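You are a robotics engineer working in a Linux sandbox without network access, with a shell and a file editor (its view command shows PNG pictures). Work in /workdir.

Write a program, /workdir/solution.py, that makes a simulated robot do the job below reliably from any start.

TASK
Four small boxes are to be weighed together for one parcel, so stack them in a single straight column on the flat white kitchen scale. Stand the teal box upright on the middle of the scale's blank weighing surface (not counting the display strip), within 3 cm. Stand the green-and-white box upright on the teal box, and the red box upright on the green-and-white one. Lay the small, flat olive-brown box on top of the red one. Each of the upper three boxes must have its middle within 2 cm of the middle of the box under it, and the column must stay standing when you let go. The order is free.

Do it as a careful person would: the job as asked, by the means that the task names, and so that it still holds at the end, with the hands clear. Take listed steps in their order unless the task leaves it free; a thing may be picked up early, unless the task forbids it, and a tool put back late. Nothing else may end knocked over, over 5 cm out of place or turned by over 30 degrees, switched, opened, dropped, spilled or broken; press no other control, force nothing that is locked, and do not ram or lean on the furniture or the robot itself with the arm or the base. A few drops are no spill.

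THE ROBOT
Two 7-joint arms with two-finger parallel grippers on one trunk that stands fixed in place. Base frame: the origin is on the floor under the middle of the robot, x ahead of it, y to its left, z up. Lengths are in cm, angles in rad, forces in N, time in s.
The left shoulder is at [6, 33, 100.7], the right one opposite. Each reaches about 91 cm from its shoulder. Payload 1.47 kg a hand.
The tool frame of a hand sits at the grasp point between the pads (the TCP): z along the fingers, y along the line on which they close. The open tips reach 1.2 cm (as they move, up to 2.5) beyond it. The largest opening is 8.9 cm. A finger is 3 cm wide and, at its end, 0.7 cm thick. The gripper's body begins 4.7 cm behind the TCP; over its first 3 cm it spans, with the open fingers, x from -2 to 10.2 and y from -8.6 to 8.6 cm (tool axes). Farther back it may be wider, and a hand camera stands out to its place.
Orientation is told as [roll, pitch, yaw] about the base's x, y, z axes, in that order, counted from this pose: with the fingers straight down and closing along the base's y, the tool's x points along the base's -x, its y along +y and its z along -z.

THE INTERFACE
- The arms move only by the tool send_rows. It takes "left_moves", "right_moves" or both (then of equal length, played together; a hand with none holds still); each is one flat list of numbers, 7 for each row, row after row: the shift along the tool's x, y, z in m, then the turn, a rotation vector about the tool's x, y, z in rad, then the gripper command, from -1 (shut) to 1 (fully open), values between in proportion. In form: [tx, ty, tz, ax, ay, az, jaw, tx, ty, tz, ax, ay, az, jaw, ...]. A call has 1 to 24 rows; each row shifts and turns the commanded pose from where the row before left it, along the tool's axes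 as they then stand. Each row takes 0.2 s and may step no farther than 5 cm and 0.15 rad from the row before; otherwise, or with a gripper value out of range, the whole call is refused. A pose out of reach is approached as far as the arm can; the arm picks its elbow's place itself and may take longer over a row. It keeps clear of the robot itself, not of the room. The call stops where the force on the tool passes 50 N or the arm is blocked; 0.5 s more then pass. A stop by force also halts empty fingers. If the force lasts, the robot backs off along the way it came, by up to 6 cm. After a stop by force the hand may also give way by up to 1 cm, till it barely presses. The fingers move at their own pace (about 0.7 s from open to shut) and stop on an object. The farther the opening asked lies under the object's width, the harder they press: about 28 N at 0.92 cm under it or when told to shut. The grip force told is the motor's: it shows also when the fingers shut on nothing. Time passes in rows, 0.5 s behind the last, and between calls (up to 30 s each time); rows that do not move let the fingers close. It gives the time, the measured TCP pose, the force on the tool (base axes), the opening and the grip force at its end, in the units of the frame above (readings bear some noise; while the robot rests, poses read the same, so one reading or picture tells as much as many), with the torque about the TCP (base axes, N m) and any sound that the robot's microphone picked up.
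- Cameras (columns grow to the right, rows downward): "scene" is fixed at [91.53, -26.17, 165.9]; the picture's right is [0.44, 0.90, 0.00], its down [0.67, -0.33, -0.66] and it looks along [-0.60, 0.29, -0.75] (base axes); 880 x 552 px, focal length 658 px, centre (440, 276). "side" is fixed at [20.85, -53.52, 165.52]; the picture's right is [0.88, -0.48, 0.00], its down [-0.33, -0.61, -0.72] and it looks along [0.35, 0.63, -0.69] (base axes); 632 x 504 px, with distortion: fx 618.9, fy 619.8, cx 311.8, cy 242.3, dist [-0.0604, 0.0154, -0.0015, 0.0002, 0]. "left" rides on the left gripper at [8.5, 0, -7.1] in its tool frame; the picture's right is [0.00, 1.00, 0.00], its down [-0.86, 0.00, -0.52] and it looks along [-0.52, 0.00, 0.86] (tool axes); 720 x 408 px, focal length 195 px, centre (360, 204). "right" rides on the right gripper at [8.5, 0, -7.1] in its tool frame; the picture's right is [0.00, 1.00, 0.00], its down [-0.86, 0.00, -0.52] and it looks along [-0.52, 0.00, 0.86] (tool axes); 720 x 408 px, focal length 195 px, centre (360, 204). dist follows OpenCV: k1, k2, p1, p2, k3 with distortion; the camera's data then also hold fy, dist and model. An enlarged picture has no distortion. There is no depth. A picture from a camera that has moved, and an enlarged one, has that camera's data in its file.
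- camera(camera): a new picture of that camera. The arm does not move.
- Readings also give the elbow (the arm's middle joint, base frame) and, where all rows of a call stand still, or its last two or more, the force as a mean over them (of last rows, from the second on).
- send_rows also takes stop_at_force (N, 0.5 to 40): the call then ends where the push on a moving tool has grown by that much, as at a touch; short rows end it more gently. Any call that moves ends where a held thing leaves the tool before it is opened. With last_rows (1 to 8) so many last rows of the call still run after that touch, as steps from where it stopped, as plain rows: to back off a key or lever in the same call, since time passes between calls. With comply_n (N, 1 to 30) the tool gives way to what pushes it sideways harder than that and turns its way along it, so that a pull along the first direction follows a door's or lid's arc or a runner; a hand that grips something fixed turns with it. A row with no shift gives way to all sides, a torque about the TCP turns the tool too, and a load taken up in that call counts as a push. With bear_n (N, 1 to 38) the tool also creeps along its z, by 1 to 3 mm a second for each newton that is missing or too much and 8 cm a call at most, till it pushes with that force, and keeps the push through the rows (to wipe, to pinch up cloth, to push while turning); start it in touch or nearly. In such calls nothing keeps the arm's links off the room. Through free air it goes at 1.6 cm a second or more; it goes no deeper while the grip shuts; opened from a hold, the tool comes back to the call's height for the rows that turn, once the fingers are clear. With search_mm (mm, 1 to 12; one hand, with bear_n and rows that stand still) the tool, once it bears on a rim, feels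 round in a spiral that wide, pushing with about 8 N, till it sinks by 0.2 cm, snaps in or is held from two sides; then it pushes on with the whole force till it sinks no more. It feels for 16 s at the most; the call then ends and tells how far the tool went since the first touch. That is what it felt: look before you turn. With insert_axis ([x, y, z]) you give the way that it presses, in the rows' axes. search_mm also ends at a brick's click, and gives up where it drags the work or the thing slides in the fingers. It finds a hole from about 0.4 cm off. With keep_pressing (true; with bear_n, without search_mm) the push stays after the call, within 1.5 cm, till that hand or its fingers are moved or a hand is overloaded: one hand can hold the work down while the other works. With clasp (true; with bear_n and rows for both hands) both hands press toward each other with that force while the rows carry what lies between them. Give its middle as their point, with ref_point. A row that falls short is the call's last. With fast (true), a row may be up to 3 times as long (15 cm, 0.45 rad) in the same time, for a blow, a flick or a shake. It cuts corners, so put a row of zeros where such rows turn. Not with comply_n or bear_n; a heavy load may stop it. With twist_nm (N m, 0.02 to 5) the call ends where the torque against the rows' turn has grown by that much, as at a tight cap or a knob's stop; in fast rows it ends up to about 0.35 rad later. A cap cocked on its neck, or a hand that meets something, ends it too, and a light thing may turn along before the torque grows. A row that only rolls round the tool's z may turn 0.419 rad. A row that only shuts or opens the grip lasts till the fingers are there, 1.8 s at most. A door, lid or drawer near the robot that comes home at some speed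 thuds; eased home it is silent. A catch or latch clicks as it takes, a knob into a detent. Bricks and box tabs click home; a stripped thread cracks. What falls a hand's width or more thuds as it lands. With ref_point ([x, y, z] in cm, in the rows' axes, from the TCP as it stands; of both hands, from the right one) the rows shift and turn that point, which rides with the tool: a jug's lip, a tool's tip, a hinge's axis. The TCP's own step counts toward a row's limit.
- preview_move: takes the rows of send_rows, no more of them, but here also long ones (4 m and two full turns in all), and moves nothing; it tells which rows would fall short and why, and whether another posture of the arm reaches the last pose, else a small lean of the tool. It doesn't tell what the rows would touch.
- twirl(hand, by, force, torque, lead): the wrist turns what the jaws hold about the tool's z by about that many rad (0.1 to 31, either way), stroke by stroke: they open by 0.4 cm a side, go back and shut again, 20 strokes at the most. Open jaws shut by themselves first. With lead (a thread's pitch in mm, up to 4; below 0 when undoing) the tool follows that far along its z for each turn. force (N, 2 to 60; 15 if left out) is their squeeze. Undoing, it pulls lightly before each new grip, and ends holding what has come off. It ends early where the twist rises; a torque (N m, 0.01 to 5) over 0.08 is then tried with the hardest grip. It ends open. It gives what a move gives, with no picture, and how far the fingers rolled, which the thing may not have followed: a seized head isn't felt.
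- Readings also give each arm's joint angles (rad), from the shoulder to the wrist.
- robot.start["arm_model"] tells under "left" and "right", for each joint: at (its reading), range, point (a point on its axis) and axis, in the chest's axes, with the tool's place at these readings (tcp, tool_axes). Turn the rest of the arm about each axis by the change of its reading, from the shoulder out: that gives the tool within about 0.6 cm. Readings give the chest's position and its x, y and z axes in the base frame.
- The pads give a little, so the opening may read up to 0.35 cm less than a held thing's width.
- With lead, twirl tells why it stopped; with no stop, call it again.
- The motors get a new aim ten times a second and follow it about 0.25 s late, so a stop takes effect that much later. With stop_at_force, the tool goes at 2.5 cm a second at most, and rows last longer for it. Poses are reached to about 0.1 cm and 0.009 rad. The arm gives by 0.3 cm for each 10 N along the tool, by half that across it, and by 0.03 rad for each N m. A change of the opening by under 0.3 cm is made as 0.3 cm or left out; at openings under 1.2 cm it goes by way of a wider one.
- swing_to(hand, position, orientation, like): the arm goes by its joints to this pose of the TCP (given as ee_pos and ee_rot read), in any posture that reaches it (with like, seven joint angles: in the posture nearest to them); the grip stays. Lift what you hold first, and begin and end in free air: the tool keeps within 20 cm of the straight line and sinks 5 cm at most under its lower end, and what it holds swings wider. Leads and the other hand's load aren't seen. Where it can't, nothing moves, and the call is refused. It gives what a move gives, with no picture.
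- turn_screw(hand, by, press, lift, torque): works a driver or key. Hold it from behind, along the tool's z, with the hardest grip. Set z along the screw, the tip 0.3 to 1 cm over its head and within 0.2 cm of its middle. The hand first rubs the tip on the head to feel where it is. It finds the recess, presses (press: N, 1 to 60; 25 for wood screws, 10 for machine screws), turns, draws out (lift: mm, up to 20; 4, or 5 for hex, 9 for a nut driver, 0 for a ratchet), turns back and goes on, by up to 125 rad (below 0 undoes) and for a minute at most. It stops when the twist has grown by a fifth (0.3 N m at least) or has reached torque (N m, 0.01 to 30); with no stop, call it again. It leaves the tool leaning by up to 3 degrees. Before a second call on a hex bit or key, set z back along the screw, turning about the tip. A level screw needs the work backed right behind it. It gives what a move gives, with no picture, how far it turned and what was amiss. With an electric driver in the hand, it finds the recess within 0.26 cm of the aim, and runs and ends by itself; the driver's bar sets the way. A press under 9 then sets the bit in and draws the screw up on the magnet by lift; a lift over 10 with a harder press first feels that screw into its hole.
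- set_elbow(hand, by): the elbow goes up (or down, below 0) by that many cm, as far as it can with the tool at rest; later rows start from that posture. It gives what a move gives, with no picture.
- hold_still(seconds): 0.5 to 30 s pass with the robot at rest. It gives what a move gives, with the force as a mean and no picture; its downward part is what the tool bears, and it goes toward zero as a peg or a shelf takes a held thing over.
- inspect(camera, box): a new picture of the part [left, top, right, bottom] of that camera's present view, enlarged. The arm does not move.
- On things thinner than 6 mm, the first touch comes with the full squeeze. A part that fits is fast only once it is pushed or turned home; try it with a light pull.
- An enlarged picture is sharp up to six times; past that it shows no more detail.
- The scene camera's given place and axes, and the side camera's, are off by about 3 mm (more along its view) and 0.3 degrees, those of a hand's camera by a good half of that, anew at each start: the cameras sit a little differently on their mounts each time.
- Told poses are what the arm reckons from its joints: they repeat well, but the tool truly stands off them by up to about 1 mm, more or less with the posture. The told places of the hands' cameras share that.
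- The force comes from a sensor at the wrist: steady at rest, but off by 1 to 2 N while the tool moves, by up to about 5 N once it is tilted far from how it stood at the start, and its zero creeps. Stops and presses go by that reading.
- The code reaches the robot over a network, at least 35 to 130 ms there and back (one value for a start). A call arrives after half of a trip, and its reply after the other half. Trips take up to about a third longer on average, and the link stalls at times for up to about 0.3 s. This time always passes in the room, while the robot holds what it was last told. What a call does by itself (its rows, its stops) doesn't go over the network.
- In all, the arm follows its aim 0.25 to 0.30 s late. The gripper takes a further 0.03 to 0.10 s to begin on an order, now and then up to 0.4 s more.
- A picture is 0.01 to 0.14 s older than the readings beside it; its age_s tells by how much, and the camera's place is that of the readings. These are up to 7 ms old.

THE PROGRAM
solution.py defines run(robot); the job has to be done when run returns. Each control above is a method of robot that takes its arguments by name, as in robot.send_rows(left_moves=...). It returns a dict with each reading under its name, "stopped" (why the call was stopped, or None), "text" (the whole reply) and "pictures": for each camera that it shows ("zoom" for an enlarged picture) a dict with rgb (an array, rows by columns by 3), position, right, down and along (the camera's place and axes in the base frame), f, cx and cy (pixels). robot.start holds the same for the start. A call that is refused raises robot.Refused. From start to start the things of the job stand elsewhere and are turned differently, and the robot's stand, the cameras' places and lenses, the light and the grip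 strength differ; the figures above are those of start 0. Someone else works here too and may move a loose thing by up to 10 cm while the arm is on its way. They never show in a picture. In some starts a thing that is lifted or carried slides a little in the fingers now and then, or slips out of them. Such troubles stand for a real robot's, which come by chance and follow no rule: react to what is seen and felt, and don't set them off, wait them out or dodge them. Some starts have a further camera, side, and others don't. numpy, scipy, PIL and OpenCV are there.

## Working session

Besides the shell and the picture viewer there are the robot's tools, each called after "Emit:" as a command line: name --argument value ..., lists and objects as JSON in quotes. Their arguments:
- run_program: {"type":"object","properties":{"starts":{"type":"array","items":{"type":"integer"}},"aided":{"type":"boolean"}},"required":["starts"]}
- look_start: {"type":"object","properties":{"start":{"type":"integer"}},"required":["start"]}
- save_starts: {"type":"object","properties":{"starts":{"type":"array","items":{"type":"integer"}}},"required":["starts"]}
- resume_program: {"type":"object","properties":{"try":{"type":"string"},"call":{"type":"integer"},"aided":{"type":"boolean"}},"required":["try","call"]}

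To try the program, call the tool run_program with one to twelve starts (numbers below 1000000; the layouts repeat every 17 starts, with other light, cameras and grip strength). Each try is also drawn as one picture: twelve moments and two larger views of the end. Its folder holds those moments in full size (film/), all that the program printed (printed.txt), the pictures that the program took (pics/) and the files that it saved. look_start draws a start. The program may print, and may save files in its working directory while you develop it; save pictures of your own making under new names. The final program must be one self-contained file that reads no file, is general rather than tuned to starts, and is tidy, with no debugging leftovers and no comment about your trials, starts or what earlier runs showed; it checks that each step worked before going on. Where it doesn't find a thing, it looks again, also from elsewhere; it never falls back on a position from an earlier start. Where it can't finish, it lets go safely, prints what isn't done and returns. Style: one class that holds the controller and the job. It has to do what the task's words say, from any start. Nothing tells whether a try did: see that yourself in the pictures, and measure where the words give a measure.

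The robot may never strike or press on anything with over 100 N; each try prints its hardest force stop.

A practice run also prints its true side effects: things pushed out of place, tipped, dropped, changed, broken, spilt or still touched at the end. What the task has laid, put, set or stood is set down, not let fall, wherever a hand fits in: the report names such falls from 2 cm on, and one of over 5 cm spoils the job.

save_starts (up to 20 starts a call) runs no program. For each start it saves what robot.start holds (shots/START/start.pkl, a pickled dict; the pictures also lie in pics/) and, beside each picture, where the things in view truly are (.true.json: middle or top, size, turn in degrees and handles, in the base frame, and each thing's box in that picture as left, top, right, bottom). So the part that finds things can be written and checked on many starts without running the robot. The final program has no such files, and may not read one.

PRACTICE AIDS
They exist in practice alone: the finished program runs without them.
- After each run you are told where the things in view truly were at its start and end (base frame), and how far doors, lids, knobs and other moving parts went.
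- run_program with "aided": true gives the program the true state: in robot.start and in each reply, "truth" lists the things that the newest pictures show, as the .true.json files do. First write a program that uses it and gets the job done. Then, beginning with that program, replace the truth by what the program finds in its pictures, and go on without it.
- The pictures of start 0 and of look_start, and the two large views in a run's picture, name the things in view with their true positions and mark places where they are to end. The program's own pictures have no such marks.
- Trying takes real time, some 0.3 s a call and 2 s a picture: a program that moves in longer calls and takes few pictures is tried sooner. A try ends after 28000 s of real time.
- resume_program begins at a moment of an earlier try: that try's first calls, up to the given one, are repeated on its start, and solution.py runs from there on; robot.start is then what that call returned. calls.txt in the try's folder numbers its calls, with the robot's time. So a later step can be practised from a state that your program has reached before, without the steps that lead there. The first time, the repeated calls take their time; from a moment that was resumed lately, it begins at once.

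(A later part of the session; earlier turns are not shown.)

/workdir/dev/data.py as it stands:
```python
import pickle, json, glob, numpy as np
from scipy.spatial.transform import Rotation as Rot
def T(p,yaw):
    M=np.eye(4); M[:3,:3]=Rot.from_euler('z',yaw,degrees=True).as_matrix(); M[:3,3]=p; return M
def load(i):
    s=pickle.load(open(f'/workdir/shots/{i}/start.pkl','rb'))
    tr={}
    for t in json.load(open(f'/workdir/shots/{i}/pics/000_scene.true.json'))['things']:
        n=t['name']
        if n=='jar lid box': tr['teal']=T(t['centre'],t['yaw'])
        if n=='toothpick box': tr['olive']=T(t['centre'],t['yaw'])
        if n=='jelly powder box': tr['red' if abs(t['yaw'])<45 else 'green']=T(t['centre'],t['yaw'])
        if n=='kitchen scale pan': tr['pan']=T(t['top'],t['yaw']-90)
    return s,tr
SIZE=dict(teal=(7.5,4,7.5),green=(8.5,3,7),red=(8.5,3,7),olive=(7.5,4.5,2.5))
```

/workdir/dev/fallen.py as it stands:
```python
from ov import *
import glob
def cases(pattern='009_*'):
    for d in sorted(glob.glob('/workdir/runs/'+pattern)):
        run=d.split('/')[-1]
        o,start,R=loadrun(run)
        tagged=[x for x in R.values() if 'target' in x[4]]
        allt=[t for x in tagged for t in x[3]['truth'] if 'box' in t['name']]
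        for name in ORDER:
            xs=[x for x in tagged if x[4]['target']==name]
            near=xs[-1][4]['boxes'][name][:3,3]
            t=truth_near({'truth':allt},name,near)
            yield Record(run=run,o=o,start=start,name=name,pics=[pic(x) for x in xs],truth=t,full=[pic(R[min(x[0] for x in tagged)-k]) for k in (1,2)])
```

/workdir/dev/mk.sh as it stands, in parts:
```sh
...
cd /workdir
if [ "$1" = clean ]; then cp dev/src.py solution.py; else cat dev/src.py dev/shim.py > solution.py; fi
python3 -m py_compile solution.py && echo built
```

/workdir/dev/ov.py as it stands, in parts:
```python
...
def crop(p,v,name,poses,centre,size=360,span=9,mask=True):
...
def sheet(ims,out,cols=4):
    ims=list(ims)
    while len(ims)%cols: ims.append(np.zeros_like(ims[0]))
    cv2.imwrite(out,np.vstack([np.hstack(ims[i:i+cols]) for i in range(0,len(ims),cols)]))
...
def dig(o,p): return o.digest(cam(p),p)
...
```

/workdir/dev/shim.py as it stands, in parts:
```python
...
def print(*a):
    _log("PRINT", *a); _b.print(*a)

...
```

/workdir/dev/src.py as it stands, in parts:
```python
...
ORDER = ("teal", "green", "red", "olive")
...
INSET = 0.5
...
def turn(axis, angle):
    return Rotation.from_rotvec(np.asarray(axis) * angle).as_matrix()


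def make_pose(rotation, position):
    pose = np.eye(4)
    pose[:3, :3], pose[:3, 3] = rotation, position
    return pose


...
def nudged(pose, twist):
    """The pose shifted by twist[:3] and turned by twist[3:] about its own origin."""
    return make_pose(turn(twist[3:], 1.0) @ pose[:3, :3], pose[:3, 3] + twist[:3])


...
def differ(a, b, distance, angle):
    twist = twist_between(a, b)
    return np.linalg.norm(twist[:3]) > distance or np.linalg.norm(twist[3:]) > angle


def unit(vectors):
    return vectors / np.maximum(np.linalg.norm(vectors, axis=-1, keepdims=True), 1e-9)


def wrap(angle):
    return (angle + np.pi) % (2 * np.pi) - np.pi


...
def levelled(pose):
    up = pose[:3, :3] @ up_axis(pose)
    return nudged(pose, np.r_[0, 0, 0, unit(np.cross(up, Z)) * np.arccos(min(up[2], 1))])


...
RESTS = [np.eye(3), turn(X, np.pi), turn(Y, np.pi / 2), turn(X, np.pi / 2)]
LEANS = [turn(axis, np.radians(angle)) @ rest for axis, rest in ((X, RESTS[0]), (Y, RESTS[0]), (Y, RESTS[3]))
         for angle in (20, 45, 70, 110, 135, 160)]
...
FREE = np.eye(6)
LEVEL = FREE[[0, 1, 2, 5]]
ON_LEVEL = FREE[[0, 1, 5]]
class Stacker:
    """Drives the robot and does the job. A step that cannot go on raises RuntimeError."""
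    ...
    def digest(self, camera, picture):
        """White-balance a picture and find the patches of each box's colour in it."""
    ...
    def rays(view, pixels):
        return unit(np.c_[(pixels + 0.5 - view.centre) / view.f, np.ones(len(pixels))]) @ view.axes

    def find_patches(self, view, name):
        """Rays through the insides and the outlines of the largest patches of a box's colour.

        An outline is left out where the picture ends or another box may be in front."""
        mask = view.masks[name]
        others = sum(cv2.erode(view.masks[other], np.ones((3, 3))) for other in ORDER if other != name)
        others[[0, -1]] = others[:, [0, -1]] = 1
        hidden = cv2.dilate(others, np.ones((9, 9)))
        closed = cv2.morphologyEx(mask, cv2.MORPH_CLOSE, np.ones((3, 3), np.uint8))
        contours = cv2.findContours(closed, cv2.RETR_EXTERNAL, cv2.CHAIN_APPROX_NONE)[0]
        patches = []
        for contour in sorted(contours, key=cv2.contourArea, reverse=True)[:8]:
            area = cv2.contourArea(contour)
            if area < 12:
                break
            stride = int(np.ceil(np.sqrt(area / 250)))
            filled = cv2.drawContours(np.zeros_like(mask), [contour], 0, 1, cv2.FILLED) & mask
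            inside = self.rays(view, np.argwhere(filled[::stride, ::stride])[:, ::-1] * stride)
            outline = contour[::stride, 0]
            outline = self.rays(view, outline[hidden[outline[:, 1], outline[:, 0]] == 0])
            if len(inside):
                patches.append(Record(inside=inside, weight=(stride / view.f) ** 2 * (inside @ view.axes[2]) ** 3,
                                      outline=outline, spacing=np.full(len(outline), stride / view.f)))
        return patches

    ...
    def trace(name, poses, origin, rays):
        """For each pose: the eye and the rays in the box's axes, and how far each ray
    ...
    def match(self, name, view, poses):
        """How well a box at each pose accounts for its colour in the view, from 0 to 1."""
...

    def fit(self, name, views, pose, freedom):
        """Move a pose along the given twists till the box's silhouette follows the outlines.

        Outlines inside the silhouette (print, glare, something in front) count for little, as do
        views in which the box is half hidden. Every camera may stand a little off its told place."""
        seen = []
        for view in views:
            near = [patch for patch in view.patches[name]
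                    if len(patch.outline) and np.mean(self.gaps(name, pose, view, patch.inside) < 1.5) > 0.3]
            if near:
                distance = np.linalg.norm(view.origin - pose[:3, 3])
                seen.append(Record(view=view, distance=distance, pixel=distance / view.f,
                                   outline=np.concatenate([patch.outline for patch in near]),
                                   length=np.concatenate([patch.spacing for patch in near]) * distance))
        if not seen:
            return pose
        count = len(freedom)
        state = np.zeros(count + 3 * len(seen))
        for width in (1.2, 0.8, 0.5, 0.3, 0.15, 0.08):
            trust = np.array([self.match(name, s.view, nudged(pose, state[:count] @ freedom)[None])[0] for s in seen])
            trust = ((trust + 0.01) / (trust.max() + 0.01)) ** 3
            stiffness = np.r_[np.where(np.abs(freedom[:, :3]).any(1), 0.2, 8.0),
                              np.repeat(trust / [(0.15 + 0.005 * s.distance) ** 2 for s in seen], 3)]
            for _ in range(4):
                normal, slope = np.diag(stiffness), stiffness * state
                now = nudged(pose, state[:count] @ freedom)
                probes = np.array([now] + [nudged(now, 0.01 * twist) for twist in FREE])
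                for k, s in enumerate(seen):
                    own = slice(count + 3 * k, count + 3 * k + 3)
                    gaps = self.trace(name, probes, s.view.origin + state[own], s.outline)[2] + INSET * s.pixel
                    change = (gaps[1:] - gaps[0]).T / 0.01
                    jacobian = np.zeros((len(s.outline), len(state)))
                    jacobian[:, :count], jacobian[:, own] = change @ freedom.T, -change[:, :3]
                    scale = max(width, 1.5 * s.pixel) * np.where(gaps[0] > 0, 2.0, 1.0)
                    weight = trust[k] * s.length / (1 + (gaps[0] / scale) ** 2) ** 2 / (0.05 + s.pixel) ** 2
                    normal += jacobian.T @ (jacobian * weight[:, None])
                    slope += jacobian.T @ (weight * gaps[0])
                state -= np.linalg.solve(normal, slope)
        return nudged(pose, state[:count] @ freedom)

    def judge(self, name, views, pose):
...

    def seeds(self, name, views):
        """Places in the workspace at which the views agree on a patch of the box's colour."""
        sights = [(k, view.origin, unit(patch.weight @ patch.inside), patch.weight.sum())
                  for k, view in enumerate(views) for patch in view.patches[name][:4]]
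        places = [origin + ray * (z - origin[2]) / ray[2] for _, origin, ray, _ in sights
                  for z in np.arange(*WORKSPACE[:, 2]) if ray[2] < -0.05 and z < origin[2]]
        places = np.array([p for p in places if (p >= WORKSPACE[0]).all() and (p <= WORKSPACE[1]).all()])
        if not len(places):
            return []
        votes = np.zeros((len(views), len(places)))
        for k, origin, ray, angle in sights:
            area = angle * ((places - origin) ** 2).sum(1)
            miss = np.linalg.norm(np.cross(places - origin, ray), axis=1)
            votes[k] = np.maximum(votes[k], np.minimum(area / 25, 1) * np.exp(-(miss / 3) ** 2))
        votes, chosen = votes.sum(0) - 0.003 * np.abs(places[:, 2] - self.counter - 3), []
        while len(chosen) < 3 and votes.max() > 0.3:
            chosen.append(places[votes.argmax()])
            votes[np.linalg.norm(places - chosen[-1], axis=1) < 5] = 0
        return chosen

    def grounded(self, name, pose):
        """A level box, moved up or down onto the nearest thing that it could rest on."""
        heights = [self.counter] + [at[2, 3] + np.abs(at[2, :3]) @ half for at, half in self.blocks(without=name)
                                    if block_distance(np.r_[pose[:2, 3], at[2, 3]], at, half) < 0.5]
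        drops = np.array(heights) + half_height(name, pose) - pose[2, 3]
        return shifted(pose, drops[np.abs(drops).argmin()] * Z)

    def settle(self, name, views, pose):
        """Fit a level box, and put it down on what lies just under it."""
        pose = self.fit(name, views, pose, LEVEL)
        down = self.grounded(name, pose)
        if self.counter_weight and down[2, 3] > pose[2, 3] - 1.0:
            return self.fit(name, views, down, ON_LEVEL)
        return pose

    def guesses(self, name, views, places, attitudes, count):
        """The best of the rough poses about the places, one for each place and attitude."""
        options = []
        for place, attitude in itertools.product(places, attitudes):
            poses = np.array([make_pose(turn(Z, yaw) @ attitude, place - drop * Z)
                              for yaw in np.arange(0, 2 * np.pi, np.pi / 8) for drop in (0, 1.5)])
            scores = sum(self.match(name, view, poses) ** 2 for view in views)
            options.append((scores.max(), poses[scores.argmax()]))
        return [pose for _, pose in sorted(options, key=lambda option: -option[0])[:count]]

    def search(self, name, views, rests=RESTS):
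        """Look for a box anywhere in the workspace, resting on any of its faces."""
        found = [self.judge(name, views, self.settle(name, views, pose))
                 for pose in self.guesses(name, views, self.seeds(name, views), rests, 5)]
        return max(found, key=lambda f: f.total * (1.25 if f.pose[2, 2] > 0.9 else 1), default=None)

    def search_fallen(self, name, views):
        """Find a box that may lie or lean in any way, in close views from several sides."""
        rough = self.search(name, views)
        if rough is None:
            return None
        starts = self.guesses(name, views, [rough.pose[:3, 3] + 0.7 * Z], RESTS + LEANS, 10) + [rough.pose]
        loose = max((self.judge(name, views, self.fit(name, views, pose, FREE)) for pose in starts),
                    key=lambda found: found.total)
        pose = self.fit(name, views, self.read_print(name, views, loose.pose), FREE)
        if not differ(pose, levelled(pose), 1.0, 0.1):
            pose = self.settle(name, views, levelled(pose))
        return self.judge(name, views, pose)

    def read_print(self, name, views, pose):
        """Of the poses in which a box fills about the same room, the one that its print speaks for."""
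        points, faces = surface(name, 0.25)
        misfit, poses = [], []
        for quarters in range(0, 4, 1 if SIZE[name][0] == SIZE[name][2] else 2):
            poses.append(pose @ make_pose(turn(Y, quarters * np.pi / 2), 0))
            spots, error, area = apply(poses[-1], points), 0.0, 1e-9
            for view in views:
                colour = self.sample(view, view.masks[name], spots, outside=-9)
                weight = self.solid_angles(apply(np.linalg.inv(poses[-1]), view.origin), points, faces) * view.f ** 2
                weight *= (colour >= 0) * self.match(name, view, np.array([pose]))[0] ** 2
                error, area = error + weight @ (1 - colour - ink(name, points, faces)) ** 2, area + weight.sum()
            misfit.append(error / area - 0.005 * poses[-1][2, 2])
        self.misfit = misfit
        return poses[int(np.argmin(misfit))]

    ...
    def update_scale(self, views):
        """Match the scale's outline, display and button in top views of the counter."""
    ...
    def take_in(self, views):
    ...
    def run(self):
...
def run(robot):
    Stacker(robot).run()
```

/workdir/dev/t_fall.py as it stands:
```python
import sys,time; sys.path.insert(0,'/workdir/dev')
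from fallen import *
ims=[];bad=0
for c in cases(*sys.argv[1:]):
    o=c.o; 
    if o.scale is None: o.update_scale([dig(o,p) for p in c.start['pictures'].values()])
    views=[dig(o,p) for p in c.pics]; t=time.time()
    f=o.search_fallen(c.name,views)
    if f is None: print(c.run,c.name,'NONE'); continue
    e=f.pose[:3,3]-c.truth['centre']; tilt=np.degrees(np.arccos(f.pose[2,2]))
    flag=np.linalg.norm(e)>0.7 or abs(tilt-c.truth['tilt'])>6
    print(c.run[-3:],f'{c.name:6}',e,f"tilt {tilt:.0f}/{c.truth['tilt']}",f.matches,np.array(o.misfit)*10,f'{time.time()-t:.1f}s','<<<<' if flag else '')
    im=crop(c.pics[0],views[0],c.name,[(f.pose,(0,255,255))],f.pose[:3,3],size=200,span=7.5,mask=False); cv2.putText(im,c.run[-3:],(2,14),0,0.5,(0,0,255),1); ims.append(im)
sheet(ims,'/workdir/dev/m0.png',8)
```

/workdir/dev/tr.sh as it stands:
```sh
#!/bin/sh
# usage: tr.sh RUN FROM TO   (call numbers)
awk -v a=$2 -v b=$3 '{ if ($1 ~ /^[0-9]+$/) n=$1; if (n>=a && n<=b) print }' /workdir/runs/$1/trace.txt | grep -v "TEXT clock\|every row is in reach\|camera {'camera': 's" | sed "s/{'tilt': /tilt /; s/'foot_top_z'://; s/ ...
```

```bash
cd /workdir; cp dev/src.py dev/src_v2.py; python3 - <<'EOF'
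import re
s=open('dev/src.py').read()
a=s.index('    def fit(self, name, views, pose, freedom):')
b=s.index('    def seeds(self')
new='''    def fit(self, name, views, pose, freedom):
        """Move a pose along the given twists till the box's silhouette follows the outlines; judge it.

        Outlines inside the silhouette (print, glare, something in front) count for little, as do
        views in which the box is half hidden. Every camera may stand a little off its told place."""
        seen = []
        for view in views:
            near = [patch for patch in view.patches[name]
                    if len(patch.outline) and np.mean(self.gaps(name, pose, view, patch.inside) < 1.5) > 0.3]
            if near:
                distance = np.linalg.norm(view.origin - pose[:3, 3])
                seen.append(Record(view=view, distance=distance, pixel=distance / view.f,
                                   outline=np.concatenate([patch.outline for patch in near]),
                                   length=np.concatenate([patch.spacing for patch in near]) * distance))
        count = len(freedom)
        state = np.zeros(count + 3 * len(seen))
        for width in (1.2, 0.8, 0.5, 0.3, 0.15, 0.08) if seen else ():
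            trust = np.array([self.match(name, s.view, nudged(pose, state[:count] @ freedom)[None])[0] for s in seen])
            trust = ((trust + 0.01) / (trust.max() + 0.01)) ** 3
            stiffness = np.r_[np.where(np.abs(freedom[:, :3]).any(1), 0.2, 8.0),
                              np.repeat(trust / [(0.15 + 0.005 * s.distance) ** 2 for s in seen], 3)]
            for _ in range(4):
                normal, slope = np.diag(stiffness), stiffness * state
                now = nudged(pose, state[:count] @ freedom)
                probes = np.array([now] + [nudged(now, 0.01 * twist) for twist in FREE])
                for k, s in enumerate(seen):
                    own = slice(count + 3 * k, count + 3 * k + 3)
                    gaps = self.trace(name, probes, s.view.origin + state[own], s.outline)[2] + INSET * s.pixel
                    change = (gaps[1:] - gaps[0]).T / 0.01
                    jacobian = np.zeros((len(s.outline), len(state)))
                    jacobian[:, :count], jacobian[:, own] = change @ freedom.T, -change[:, :3]
                    scale = max(width, 1.5 * s.pixel) * np.where(gaps[0] > 0, 2.0, 1.0)
                    weight = trust[k] * s.length / (1 + (gaps[0] / scale) ** 2) ** 2 / (0.05 + s.pixel) ** 2
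                    normal += jacobian.T @ (jacobian * weight[:, None])
                    slope += jacobian.T @ (weight * gaps[0])
                    s.followed = s.length @ (1 / (1 + (gaps[0] / (0.05 + s.pixel)) ** 2))
                state -= np.linalg.solve(normal, slope)
        found = self.judge(name, views, nudged(pose, state[:count] @ freedom))
        found.merit = found.total * sum(s.followed for s in seen)
        return found

    def judge(self, name, views, pose):
        """A pose with its match in each view, the best of them, and their sum by the views' sharpness."""
        matches = np.array([self.match(name, view, pose[None])[0] for view in views])
        sharpness = [min(view.f / np.linalg.norm(view.origin - pose[:3, 3]) / 12, 1) for view in views]
        return Record(pose=pose, matches=matches, best=matches.max(), total=matches ** 2 @ sharpness)

'''
s=s[:a]+new+s[b:]
s=s.replace('''        pose = self.fit(name, views, pose, LEVEL)
        down = self.grounded(name, pose)
        if self.counter_weight and down[2, 3] > pose[2, 3] - 1.0:
            return self.fit(name, views, down, ON_LEVEL)
        return pose
''','''        found = self.fit(name, views, pose, LEVEL)
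        down = self.grounded(name, found.pose)
        if self.counter_weight and down[2, 3] > found.pose[2, 3] - 1.0:
            return self.fit(name, views, down, ON_LEVEL)
        return found
''')
a=s.index('    def search(self, name')
b=s.index('    def read_print(')
s=s[:a]+'''    def search(self, name, views, rests=RESTS):
        """Look for a box anywhere in the workspace, resting on any of its faces."""
        found = [self.settle(name, views, pose) for pose in self.guesses(name, views, self.seeds(name, views), rests, 5)]
        return max(found, key=lambda f: f.merit * (1.25 if f.pose[2, 2] > 0.9 else 1), default=None)

    def search_fallen(self, name, views):
        """Find a box that may lie or lean in any way, in close views from several sides."""
        rough = self.search(name, views)
        if rough is None:
            return None
        place = rough.pose[:3, 3] + 0.7 * Z
        level = [self.settle(name, views, pose) for pose in self.guesses(name, views, [place], RESTS, 4)] + [rough]
        loose = [self.fit(name, views, pose, FREE) for pose in self.guesses(name, views, [place], RESTS + LEANS, 10) + [rough.pose]]
        level, loose = (max(found, key=lambda f: f.merit) for found in (level, loose))
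        self.dbg = level, loose
        found = loose if loose.merit > 1.1 * level.merit and differ(loose.pose, levelled(loose.pose), 1, 0.08) else level
        found.pose = self.read_print(name, views, found.pose)
        return found

'''+s[b:]
open('dev/src.py','w').write(s)
t=open('dev/t_fall.py').read()
t=t.replace("np.array(o.misfit)*10,","' '.join(f'{x.total:.2f}*{x.merit/x.total:.0f}={x.merit:.0f} t{np.degrees(np.arccos(x.pose[2,2])):.0f}' for x in o.dbg),")
open('dev/t_fall.py','w').write(t)
EOF
python3 dev/t_fall.py
```

```text
101 teal   [ 0.06 -0.05  0.05] tilt 0/0 [0.66 0.81 0.64 0.73] 1.78*57=102 t0 1.81*56=102 t3 0.6s 
101 green  [ 0.06  0.05 -0.11] tilt 22/22 [0.74 0.69 0.97 0.93] 1.96*40=78 t0 2.36*66=156 t22 0.6s 
101 red    [ 7.16  4.39 -3.4 ] tilt 90/22 [0.73 0.92 0.78 0.9 ] 2.27*77=175 t90 2.25*78=174 t90 0.6s <<<<
101 olive  [0.05 0.07 0.05] tilt 0/0 [0.91 0.99 1.   1.  ] 3.28*57=188 t0 2.93*62=181 t3 0.6s 
102 teal   [-0.17 -0.15  0.  ] tilt 90/90 [0.96 0.86 0.81 0.93] 2.79*81=227 t90 2.77*87=240 t90 0.5s 
102 green  [3.94 1.6  9.09] tilt 84/90 [0.5  0.06 0.27 0.08] 0.33*28=9 t0 0.33*56=19 t84 1.0s <<<<
102 red    [ 0.12 -0.07  0.  ] tilt 0/0 [0.98 0.96 0.98 0.85] 3.14*66=209 t0 3.08*72=220 t2 0.6s 
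102 olive  [-0.11 -0.23  0.05] tilt 0/0 [1. 1. 1. 1.] 3.47*59=205 t0 3.40*58=196 t11 0.6s 
103 teal   [ 0.14  0.38 -0.91] tilt 16/16 [0.69 0.95 0.52 0.92] 2.07*54=111 t0 2.17*64=139 t16 0.7s <<<<
103 green  [-0.02 -0.05  0.  ] tilt 0/0 [0.7  0.94 0.83 0.99] 2.61*81=211 t0 2.77*85=235 t0 0.7s 
103 red    [-0.06 -0.02  0.  ] tilt 90/90 [0.88 0.85 0.86 0.83] 2.58*92=236 t90 2.64*95=251 t90 0.7s 
103 olive  [-0.05 -0.29  0.05] tilt 0/0 [0.85 0.98 0.98 0.93] 3.06*43=132 t0 3.12*45=140 t14 0.6s 
104 teal   [-0.04  0.06  0.  ] tilt 90/90 [0.88 0.78 0.63 0.81] 2.17*82=178 t90 2.19*95=209 t90 0.7s 
104 green  [ 0.06 -0.07  0.  ] tilt 90/90 [0.67 0.49 0.67 0.14] 1.03*74=76 t90 1.09*76=82 t90 1.0s 
104 red    [ 0.02 -0.36  0.  ] tilt nan/0 [0.95 0.86 0.99 1.  ] 3.11*67=208 tnan 2.90*68=196 t4 0.6s 
104 olive  [-0.19  0.09 -0.35] tilt 18/16 [1.   0.99 0.99 0.99] 3.23*47=152 t0 3.41*59=203 t18 0.5s 
105 teal   [-0.24  0.19 -0.9 ] tilt 90/90 [0.83 0.77 0.79 0.38] 1.65*62=103 t90 1.84*82=151 t90 0.5s <<<<
105 green  [-0.08 -0.05 -0.12] tilt 0/0 [0.8  0.88 1.   0.86] 2.72*71=194 t0 2.75*66=182 t2 0.7s 
105 red    [-0.26 -0.05  0.  ] tilt 90/90 [0.84 0.96 0.91 0.81] 2.71*72=195 t90 2.64*76=200 t89 0.6s 
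105 olive  [-0.51  1.    1.69] tilt 94/0 [0.12 0.43 0.02 0.73] 0.53*19=10 t90 0.63*21=13 t94 0.6s <<<<
106 teal   [-0.19  0.21 -0.44] tilt 16/14 [0.75 0.74 0.53 0.61] 1.86*33=62 t0 1.58*49=78 t16 0.5s 
106 green  [-0.01 -0.06  0.  ] tilt 90/90 [0.56 0.75 0.6  0.12] 1.16*60=69 t90 1.17*61=72 t87 1.2s 
106 red    [-0.2  -0.33  0.  ] tilt 90/90 [0.88 0.92 0.8  0.79] 2.55*62=158 t90 2.76*71=195 t90 0.7s 
106 olive  [0.13 0.06 0.05] tilt 90/90 [0.99 1.   0.91 1.  ] 3.33*55=183 t90 3.25*65=212 t86 0.7s 
107 teal   [-0.01 -0.06  0.05] tilt 0/0 [0.79 0.87 0.82 0.73] 2.28*62=141 t0 2.27*68=155 t1 0.6s 
107 green  [ 0.01 -0.05  0.  ] tilt 0/0 [0.75 0.79 1.   1.  ] 2.67*88=236 t0 2.66*89=236 t0 1.0s 
107 red    [-0.18  0.09  0.  ] tilt 0/0 [0.98 0.82 1.   0.87] 2.92*55=160 t0 2.71*58=156 t6 0.6s 
107 olive  [-0.43  0.07 -0.62] tilt 7/0 [0.96 0.14 1.   0.95] 2.37*38=91 tnan 2.30*52=120 t7 0.7s <<<<
108 teal   [ 0.15 -0.06  0.  ] tilt 90/90 [0.91 0.99 0.83 0.65] 2.63*65=171 t90 2.60*74=191 t90 0.6s 
108 green  [-0.01 -0.13  0.  ] tilt 0/0 [0.98 0.91 0.99 0.99] 3.24*67=218 t0 3.26*69=226 t1 0.7s 
108 red    [-0.01  0.1   0.  ] tilt 0/0 [0.89 0.99 0.9  1.  ] 3.11*68=211 t0 2.91*73=212 t7 0.6s 
108 olive  [-0.02 -0.17  0.05] tilt 0/0 [0.93 0.99 0.91 1.  ] 3.21*47=151 t0 3.04*53=161 t2 0.7s 
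109 teal   [-0.5   0.07 -0.25] tilt 109/105 [0.71 0.69 0.57 0.53] 1.28*28=36 t90 1.42*47=67 t109 0.7s 
109 green  [-0.2   0.11 -0.35] tilt 105/105 [0.63 0.61 0.58 0.64] 1.19*62=73 t90 1.31*89=116 t105 1.0s 
109 red    [-0.01  0.08  0.  ] tilt 90/90 [0.96 0.89 0.98 0.87] 2.98*89=264 t90 2.95*90=267 t91 0.7s 
109 olive  [-0.14  0.2  -0.59] tilt 17/15 [0.9  0.91 0.89 0.9 ] 2.75*34=94 t0 2.77*49=135 t17 0.5s 
110 teal   [0.   0.18 0.  ] tilt 90/90 [0.69 0.99 0.66 0.96] 2.46*64=156 t90 2.41*70=168 t95 0.7s 
110 green  [-0.04 -0.05  0.  ] tilt 90/90 [0.8  0.66 0.57 0.58] 1.57*92=144 t90 1.49*95=142 t90 1.1s 
110 red    [-0.12  0.11  0.05] tilt 90/90 [0.87 0.81 0.84 0.88] 2.50*80=200 t90 2.51*80=200 t90 0.6s 
110 olive  [-0.15 -0.05  0.05] tilt nan/0 [0.99 0.9  1.   1.  ] 3.27*56=183 tnan 2.97*64=190 t3 0.6s 
111 teal   [ 0.   -0.11  0.  ] tilt 90/90 [0.59 0.66 0.27 0.53] 1.04*61=64 t90 1.10*65=71 t89 0.7s 
111 green  [ 0.02 -0.11  0.  ] tilt 90/90 [0.47 0.34 0.5  0.48] 0.69*62=43 t90 0.76*66=50 t93 1.1s 
111 red    [ 0.12 -0.15 -0.01] tilt 97/96 [0.7  0.8  0.52 0.96] 1.83*49=89 t0 2.01*65=131 t97 0.6s 
111 olive  [ 0.13  0.23 -0.22] tilt 0/0 [0.95 0.94 0.99 0.63] 2.78*47=130 t0 2.63*46=121 t10 0.5s 
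112 teal   [-0.06 -0.24 -0.37] tilt 91/90 [0.55 0.98 0.7  0.61] 1.83*65=119 t90 1.88*76=143 t91 0.7s 
112 green  [ 0.14 -0.11  0.04] tilt 45/45 [0.64 0.95 0.99 0.78] 1.77*35=63 t0 2.48*69=171 t45 0.6s 
112 red    [0.03 0.08 0.1 ] tilt 90/90 [0.85 0.95 0.93 0.83] 2.77*81=225 t90 2.60*74=194 t75 0.7s 
112 olive  [-0.18  0.13  0.05] tilt 0/0 [0.96 0.53 0.72 1.  ] 2.32*51=118 t0 2.22*54=119 t17 0.6s /workdir/dev/t_fall.py:10: RuntimeWarning: invalid value encountered in arccos
  e=f.pose[:3,3]-c.truth['centre']; tilt=np.degrees(np.arccos(f.pose[2,2]))
/workdir/dev/t_fall.py:12: RuntimeWarning: invalid value encountered in arccos
  print(c.run[-3:],f'{c.name:6}',e,f"tilt {tilt:.0f}/{c.truth['tilt']}",f.matches,' '.join(f'{x.total:.2f}*{x.merit/x.total:.0f}={x.merit:.0f} t{np.degrees(np.arccos(x.pose[2,2])):.0f}' for x in o.dbg),f'{time.time()-t:.1f}s','<<<<' if flag else '')
```

```bash
cd /workdir; cat > dev/t_one.py <<'EOF'
import sys,time; sys.path.insert(0,'/workdir/dev')
from fallen import *
for c in cases('009_start'+sys.argv[1]):
    if c.name!=sys.argv[2]: continue
    o=c.o; o.update_scale([dig(o,p) for p in c.start['pictures'].values()])
    views=[dig(o,p) for p in c.pics]
    print(c.truth['centre'],o.seeds(c.name,views))
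    for v in views: print([(round(p.weight.sum()*np.sum((v.origin-c.truth['centre'])**2),1)) for p in v.patches[c.name]])
    gs=o.guesses(c.name,views,o.seeds(c.name,views),RESTS,5)
    for g in gs:
        f=o.settle(c.name,views,g); print(g[:3,3],g[2,:3],f.pose[:3,3],f.matches,f.merit)
    ims=[crop(p,v,c.name,[],np.array(c.truth['centre']),size=360,span=10) for p,v in zip(c.pics,views)]
    sheet(ims,'dev/m1.png',4)
EOF
python3 dev/t_one.py 102 green
```

```text
[54.1, -21.3, 95.3] [array([ 55.2 , -21.84,  93.  ]), array([ 53.28, -21.74,  88.  ]), array([ 56.63, -20.93,  98.  ])]
[np.float64(22.6), np.float64(3.7), np.float64(0.4), np.float64(0.4), np.float64(0.2), np.float64(0.2), np.float64(0.2), np.float64(0.2)]
[np.float64(20.7), np.float64(3.7), np.float64(0.3), np.float64(0.2), np.float64(0.2), np.float64(0.1), np.float64(0.1), np.float64(0.1)]
[np.float64(23.8), np.float64(6.7), np.float64(1.4), np.float64(0.5), np.float64(0.3)]
[np.float64(20.1), np.float64(4.6), np.float64(0.9), np.float64(0.3)]
[ 55.2  -21.84  91.5 ] [0. 0. 1.] [ 60.12 -19.28 107.93] [0.27 0.02 0.06 0.  ] 4.093194854846221
[ 53.28 -21.74  86.5 ] [0. 0. 1.] [ 57.87 -20.13  98.93] [0.38 0.09 0.39 0.21] 9.412167504294061
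[ 55.2  -21.84  91.5 ] [ 0.  0. -1.] [ 60.15 -19.27 107.97] [0.28 0.02 0.09 0.  ] 4.6750771594371505
[ 53.28 -21.74  86.5 ] [ 0.  0. -1.] [ 58.44 -19.78 103.66] [0.27 0.09 0.16 0.03] 6.413796555504886
[ 56.63 -20.93  96.5 ] [0. 0. 1.] [ 60.88 -18.99 109.73] [0.27 0.   0.04 0.  ] 3.340383536976193
```

View /workdir/dev/m1.png

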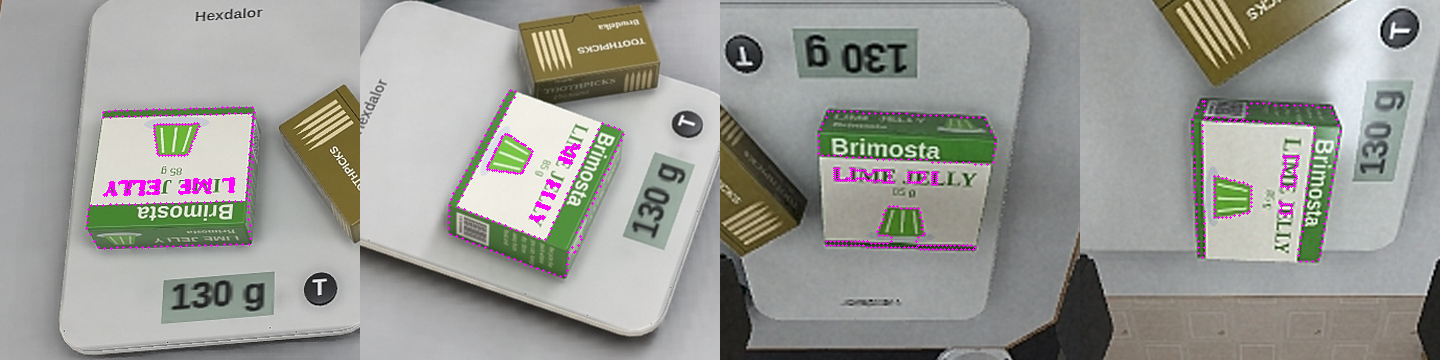

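```bash
cd /workdir; python3 - <<'EOF'
s=open('dev/src.py').read()
s=s.replace('''            if len(inside):
                patches.append(Record(inside=inside, weight=(stride / view.f) ** 2 * (inside @ view.axes[2]) ** 3,
                                      outline=outline, spacing=np.full(len(outline), stride / view.f)))
''','''            hull = cv2.moments(cv2.convexHull(contour))
            if len(inside):
                patches.append(Record(inside=inside, weight=(stride / view.f) ** 2 * (inside @ view.axes[2]) ** 3,
                                      middle=self.rays(view, np.array([[hull["m10"], hull["m01"]]]) / hull["m00"])[0],
                                      outline=outline, spacing=np.full(len(outline), stride / view.f)))
''')
s=s.replace('''view.origin, unit(patch.weight @ patch.inside), patch.weight.sum())''','''view.origin, patch.middle, patch.weight.sum())''')
a=s.index('    def guesses(self')
b=s.index('    def read_print(')
s=s[:a]+'''    def guesses(self, name, views, places, attitudes):
        """For each attitude the best of the rough poses about the places, the best of all first."""
        options = []
        for attitude in attitudes if len(places) else ():
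            poses = np.array([make_pose(turn(Z, yaw) @ attitude, place - drop * Z) for place in places
                              for yaw in np.arange(0, 2 * np.pi, np.pi / 8) for drop in (0, 1.5)])
            scores = sum(self.match(name, view, poses) ** 2 for view in views)
            options.append((scores.max(), poses[scores.argmax()]))
        return [pose for _, pose in sorted(options, key=lambda option: -option[0])]

    def search(self, name, views, rests=RESTS):
        """Look for a box anywhere in the workspace, resting on any of its faces."""
        found = [self.settle(name, views, pose) for pose in self.guesses(name, views, self.seeds(name, views), rests)]
        return max(found, key=lambda f: f.merit * (1.3 if f.pose[2, 2] > 0.9 else 1), default=None)

    def search_fallen(self, name, views):
        """Find a box that may lie or lean in any way, in close views from several sides."""
        level = self.search(name, views)
        if level is None:
            return None
        starts = self.guesses(name, views, [level.pose[:3, 3] + 0.7 * Z], RESTS + LEANS)[:10] + [level.pose]
        found = max((self.fit(name, views, pose, FREE) for pose in starts), key=lambda f: f.merit)
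        if not differ(found.pose, levelled(found.pose), 1.0, 0.1):
            found.pose = levelled(found.pose)
        level = max(level, self.settle(name, views, levelled(found.pose)), key=lambda f: f.merit)
        self.dbg = level, found
        if found.merit < 1.2 * level.merit:
            found = level
        found.pose = self.read_print(name, views, found.pose)
        return found

'''+s[b:]
s=s.replace("        self.misfit = misfit\n","")
open('dev/src.py','w').write(s)
t=open('dev/t_fall.py').read()
t=t.replace("np.arccos(f.pose[2,2])","np.arccos(np.clip(f.pose[2,2],-1,1))").replace("np.arccos(x.pose[2,2])","np.arccos(np.clip(x.pose[2,2],-1,1))").replace("    print(c.run[-3:],f'{c.name:6}'","    if flag or np.linalg.norm(e)>0.4: print(c.run[-3:],f'{c.name:6}'")
open('dev/t_fall.py','w').write(t)
EOF
cat > dev/t_start.py <<'EOF'
import sys,time; sys.path.insert(0,'/workdir/dev')
import data
from src import *
np.set_printoptions(precision=2,suppress=True,linewidth=200)
noside='ns' in sys.argv
E=[];C=[];S=[]
for i in range(57):
    s,tr=data.load(i); o=Stacker(Record(start=s)); t=time.time()
    views=[o.digest(c,p) for c,p in s['pictures'].items() if not(noside and c=='side')]
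    o.take_in(views)
    C.append(o.counter-92); msg=''
    for n in ORDER:
        if n not in o.boxes: msg+=f' {n} missing'; continue
        e=o.boxes[n][:3,3]-tr[n][:3,3]; dy=np.degrees(wrap(2*(np.arctan2(o.boxes[n][1,0],o.boxes[n][0,0])-np.arctan2(tr[n][1,0],tr[n][0,0])))/2)
        E.append(np.r_[e,dy])
        if np.linalg.norm(e[:2])>0.9 or abs(dy)>8 or o.boxes[n][2,2]<0.9 or n in o.unsettled: msg+=f' {n} {e} {dy:.0f} up{o.boxes[n][2,2]:.1f} {n in o.unsettled}'
    if o.scale is None: msg+=' noscale'
    else:
        e=o.scale[:3,3]-tr['pan'][:3,3]; S.append(e)
        if np.linalg.norm(e[:2])>1: msg+=f' scale {e}'
    if msg: print(i,len(views),f'{C[-1]:.2f}',msg)
E=np.array(E);S=np.array(S)
print('counter',np.mean(C),np.std(C),np.min(C),np.max(C)); print('box',E.mean(0),E.std(0),np.abs(E).max(0)); print('scale',S.mean(0),S.std(0),np.abs(S).max(0), time.time()-t)
EOF
python3 dev/t_fall.py & python3 dev/t_start.py; wait
```

```text
101 red    [ 7.16  4.39 -3.4 ] tilt 90/22 [0.73 0.92 0.78 0.9 ] 2.27*77=175 t90 2.25*78=174 t90 0.5s <<<<
103 teal   [ 0.14  0.38 -0.91] tilt 16/16 [0.69 0.95 0.52 0.92] 2.07*54=111 t0 2.17*64=139 t16 0.6s <<<<
104 olive  [-0.19  0.09 -0.35] tilt 18/16 [1.   0.99 0.99 0.99] 3.23*47=152 t0 3.41*59=203 t18 0.5s 
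105 teal   [-0.24  0.19 -0.9 ] tilt 90/90 [0.83 0.77 0.79 0.38] 1.65*62=101 t90 1.84*82=151 t90 0.5s <<<<
105 olive  [-0.52  1.    1.69] tilt 94/0 [0.12 0.43 0.02 0.73] 0.53*19=10 t90 0.63*21=13 t94 0.5s <<<<
106 teal   [-0.19  0.21 -0.44] tilt 16/14 [0.75 0.74 0.53 0.61] 1.85*32=59 t0 1.58*49=78 t16 0.5s 
106 red    [-0.24 -0.   -0.56] tilt 90/90 [0.87 0.96 0.9  0.85] 2.55*62=158 t90 2.78*73=204 t90 0.6s 
107 olive  [-0.43  0.07 -0.62] tilt 7/0 [0.96 0.14 1.   0.95] 2.37*38=91 t0 2.30*52=120 t7 0.6s <<<<
109 teal   [-0.5   0.07 -0.25] tilt 109/105 [0.71 0.69 0.57 0.53] 1.28*28=36 t90 1.42*47=67 t109 0.6s 
109 green  [-0.2   0.11 -0.34] tilt 105/105 [0.64 0.62 0.59 0.65] 1.04*67=69 t90 1.35*88=119 t105 0.9s 
109 olive  [-0.14  0.2  -0.59] tilt 17/15 [0.9  0.91 0.89 0.9 ] 2.75*34=94 t0 2.77*49=135 t17 0.5s 
112 teal   [-0.06 -0.24 -0.37] tilt 91/90 [0.55 0.98 0.7  0.61] 1.83*65=119 t90 1.88*76=143 t91 0.6s 
55 4 -0.63  olive [-0.25  1.25 -0.58] -2 up1.0 False
counter -0.28743640474762744 0.17044311806785653 -0.6828594019897025 0.24635559979660115
box [ 0.07  0.11 -0.26 -0.04] [0.23 0.23 0.17 1.02] [0.8  1.25 0.68 3.78]
scale [ 0.08  0.06 -0.29] [0.19 0.16 0.17] [0.47 0.33 0.68] 0.9561712741851807
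```

```bash
cd /workdir; python3 dev/t_start.py ns & (python3 - <<'EOF'
import sys; sys.path.insert(0,'dev')
import data
print([i for i in range(57) if 'side' not in data.load(i)[0]['pictures']])
EOF
sh dev/tr.sh 007_start5 1 45 170); wait
```

```text
[]
2 left 20 {} t=9.2 [ 28.3   56.01 107.79] [-0.   -0.    1.74] [ 0.2  0.2 -0.1] 8.89 0.0  
  MOVE teal right lean 0 w 4.0 open 6.6 rel 6.6 cost 0.3 stack [ 55.33 -14.    97.55] up[0. 0. 1.] yaw-45 cpu 0.8
4 right 1 {} t=10.6 [ 36.57 -13.98 124.58] [0. 0. 0.] [0.5 0.5 0.1] 6.61 0.0  
6 right 14 {} t=14.3 [ 52.67   2.28 103.96] [ 0.   -0.   -1.64] [-0.3  0.2  0.1] 6.61 0.0  
7 camera {'camera': 'right'} t=None
  SEEN counter 92.00 scale [ 55.33 -14.    93.8 ] up[0. 0. 1.] yaw0 unseen set() built 0 cpu 0.8
      teal [52.57  2.11 95.75] up[0. 0. 1.] yaw90
      green [65.37  1.21 95.5 ] up[0. 0. 1.] yaw90
      red [67.98 19.62 95.5 ] up[0. 0. 1.] yaw-1
      olive [54.13 20.7  93.25] up[0. 0. 1.] yaw90
      TRUE jar lid box [52.6, 2.3, 95.7] -90.0 tilt 0,  [92.0, 99.5]}
      TRUE jelly [65.2, 1.4, 95.5] -90.0 tilt 0,  [92.0, 99.0]}
      TRUE jelly [68.0, 19.5, 95.5] 0.0 tilt 0,  [92.0, 99.0]}
      TRUE toothpick box [54.5, 20.6, 93.2] -90.0 tilt 0,  [92.0, 94.5]}
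10 right 3 {} t=16.6 [ 52.57   2.11 103.49] [ 0.   -0.   -1.58] [0.1 0.  0. ] 6.61 0.0  
11 right 13 {F: 4.0} t=19.8 [52.62  2.03 96.91] [-0.   -0.   -1.58] [0.  0.1 0.1] 6.61 0.0  
12 camera {'camera': 'right'} t=None
  HELD teal [ 0.15  0.   -0.03 -0.   -0.01  0.  ] 0.90
13 right 1 {} t=21.6 [52.6   2.06 96.94] [ 0.   -0.   -1.58] [ 0.  -0.1  0.8] 3.92 17.2  
14 camera {'camera': 'right'} t=None
15 right 6 {} t=23.6 [ 52.66   2.06 104.36] [-0.   -0.   -1.58] [-0.1 -0.1 -0.9] 3.92 16.5  
17 right 19 {} t=28.2 [ 55.27 -13.95 104.43] [-0.   -0.    2.35] [-0.2  0.2 -0.5] 3.92 16.7  
18 camera {'camera': 'right'} t=None
  SEEN counter 92.00 scale [ 55.33 -14.    93.8 ] up[0. 0. 1.] yaw1 unseen set() built 0 cpu 0.6
      teal [52.59  2.1  95.75] up[0. 0. 1.] yaw90
      green [65.13  1.52 95.5 ] up[0. 0. 1.] yaw90
      red [68.06 19.74 95.5 ] up[0. 0. 1.] yaw-1
      olive [54.29 20.6  93.25] up[0. 0. 1.] yaw92
      TRUE jar lid box [55.5, -14.2, 103.2] 135.0 tilt 0,  [99.4, 106.9]}
      TRUE jelly [65.2, 1.4, 95.5] -90.0 tilt 0,  [92.0, 99.0]}
      TRUE jelly [68.0, 19.5, 95.5] 0.0 tilt 0,  [92.0, 99.0]}
      TRUE toothpick box [54.5, 20.6, 93.2] -90.0 tilt 0,  [92.0, 94.5]}
  HELD teal [ 0.07  0.    0.32 -0.    0.02 -0.  ] 0.85
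21 right 2 {} t=30.2 [ 55.29 -14.01 104.36] [-0.   -0.    2.35] [-0.1  0.4 -1. ] 3.92 16.7  
22 right 13 {F: 3.0} t=33.4 [ 55.32 -13.97  99.64] [-0.   -0.    2.35] [-0.4  0.4 -0.5] 3.92 16.8  
23 right 22 {F: 2.5} t=36.4 [ 55.34 -13.97  98.76] [-0.   -0.    2.35] [0.1 0.6 0.4] 3.92 16.8 STOP stopped in row 12 (right hand): the force on the tool changed by as mu
24 camera {'camera': 'right'} t=None
  HELD teal [ 0.09 -0.    0.32 -0.    0.03  0.  ] 0.86
25 right 1 {} t=37.5 [ 55.33 -13.97  98.75] [-0.   -0.    2.35] [ 0.2  0.5 -0.1] 6.54 0.2  
26 right 5 {} t=39.1 [ 55.31 -13.95 105.44] [-0.   -0.    2.35] [-0.2  0.3 -0.3] 6.54 0.0  
27 camera {'camera': 'right'} t=None
  SEEN counter 92.00 scale [ 55.33 -14.    93.8 ] up[0. 0. 1.] yaw0 unseen set() built 1 cpu 0.8
      teal [ 55.37 -14.    97.55] up[-0. -0.  1.] yaw-45
      green [65.16  1.52 95.5 ] up[0. 0. 1.] yaw90
      red [68.03 19.68 95.5 ] up[0. 0. 1.] yaw-1
      olive [54.08 20.41 93.25] up[0. 0. 1.] yaw89
      TRUE jar lid box [55.5, -14.2, 97.5] 135.0 tilt 0,  [93.8, 101.3]}
      TRUE jelly [65.2, 1.4, 95.5] -90.0 tilt 0,  [92.0, 99.0]}
      TRUE jelly [68.0, 19.5, 95.5] 0.0 tilt 0,  [92.0, 99.0]}
      TRUE toothpick box [54.5, 20.6, 93.2] -90.0 tilt 0,  [92.0, 94.5]}
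31 right 19 {} t=45.3 [ 28.38 -56.04 107.82] [ 0.   -0.   -1.74] [ 0.1 -0.1  0.4] 6.54 0.1  
  MOVE green left lean 32 w 3.0 open 5.6 rel 5.6 cost 1.0 stack [ 55.37 -14.   104.8 ] up[-0. -0.  1.] yaw135 cpu 1.3
33 left 1 {} t=47.3 [ 28.24  55.96 107.71] [-0.   -0.    1.74] [0.1 0.1 0.1] 5.6 0.0  
35 left 18 {} t=52.3 [ 64.88   2.2  103.77] [-0.    0.56  1.56] [-0.2  1.7  0.2] 5.6 0.1  
36 camera {'camera': 'left'} t=None
  SEEN counter 92.00 scale [ 55.33 -14.    93.8 ] up[0. 0. 1.] yaw0 unseen set() built 1 cpu 0.7
      teal [ 55.37 -14.    97.55] up[-0. -0.  1.] yaw-45
      green [65.12  1.49 95.5 ] up[0. 0. 1.] yaw90
      red [68.04 19.64 95.5 ] up[0. 0. 1.] yaw-0
      olive [54.4  20.8  93.25] up[0. 0. 1.] yaw88
      TRUE jar lid box [55.5, -14.2, 97.5] 135.0 tilt 0,  [93.8, 101.3]}
      TRUE jelly [65.2, 1.4, 95.5] -90.0 tilt 0,  [92.0, 99.0]}
      TRUE jelly [68.0, 19.5, 95.5] 0.0 tilt 0,  [92.0, 99.0]}
      TRUE toothpick box [54.5, 20.6, 93.2] -90.0 tilt 0,  [92.0, 94.5]}
39 left 3 {} t=54.6 [ 64.88   2.23 103.53] [-0.    0.56  1.57] [-0.1  1.9  0.1] 5.6 0.1  
40 left 14 {F: 4.0} t=58.0 [64.89  2.16 96.81] [-0.    0.56  1.57] [-0.2  1.7  0. ] 5.6 0.2  
41 camera {'camera': 'left'} t=None
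  HELD green [ 5.95  0.   -3.71 -0.    0.96  0.  ] 1.00
42 left 1 {} t=59.9 [64.9   2.17 96.82] [-0.    0.56  1.57] [-0.1  1.6  0.1] 2.97 21.0  
43 camera {'camera': 'left'} t=None
44 left 6 {} t=61.8 [ 64.92   2.18 104.31] [-0.    0.56  1.57] [-0.2  1.3 -0.9] 2.97 21.3  
11 3 -0.38  teal [-1.23 -0.65 -0.33] 1 up1.0 False
15 3 -0.31  red [-0.91  1.75 -0.31] 1 up1.0 False olive [-0.51  0.99 -0.26] 1 up1.0 False
24 3 -0.35  green [-0.18 -0.47  0.4 ] -4 up0.0 True
26 3 -0.74  red [ 0.86  0.51 -0.74] 0 up1.0 False olive [ 0.41  1.19 -0.69] 2 up1.0 False
29 3 -0.38  olive [ 0.18  1.74 -0.33] -1 up1.0 False
32 3 -0.19  olive [-0.97  0.79 -0.14] 4 up1.0 False
33 3 -0.57  olive [-0.15  1.21 -0.52] -1 up1.0 False
46 3 -0.45  olive [-1.69  0.99 -0.4 ] -2 up1.0 False
49 3 0.29  olive [-1.44  0.01  0.34] 3 up1.0 False
55 3 -0.64  olive [-0.2   1.24 -0.59] -2 up1.0 False
counter -0.42798137819149634 0.23604211676234396 -1.1983282769564312 0.29301107889706657
box [ 0.15  0.15 -0.39  0.05] [0.38 0.34 0.24 1.21] [1.69 1.75 1.2  4.25]
scale [ 0.18  0.01 -0.43] [0.23 0.19 0.24] [0.53 0.33 1.2 ] 0.8548011779785156
```

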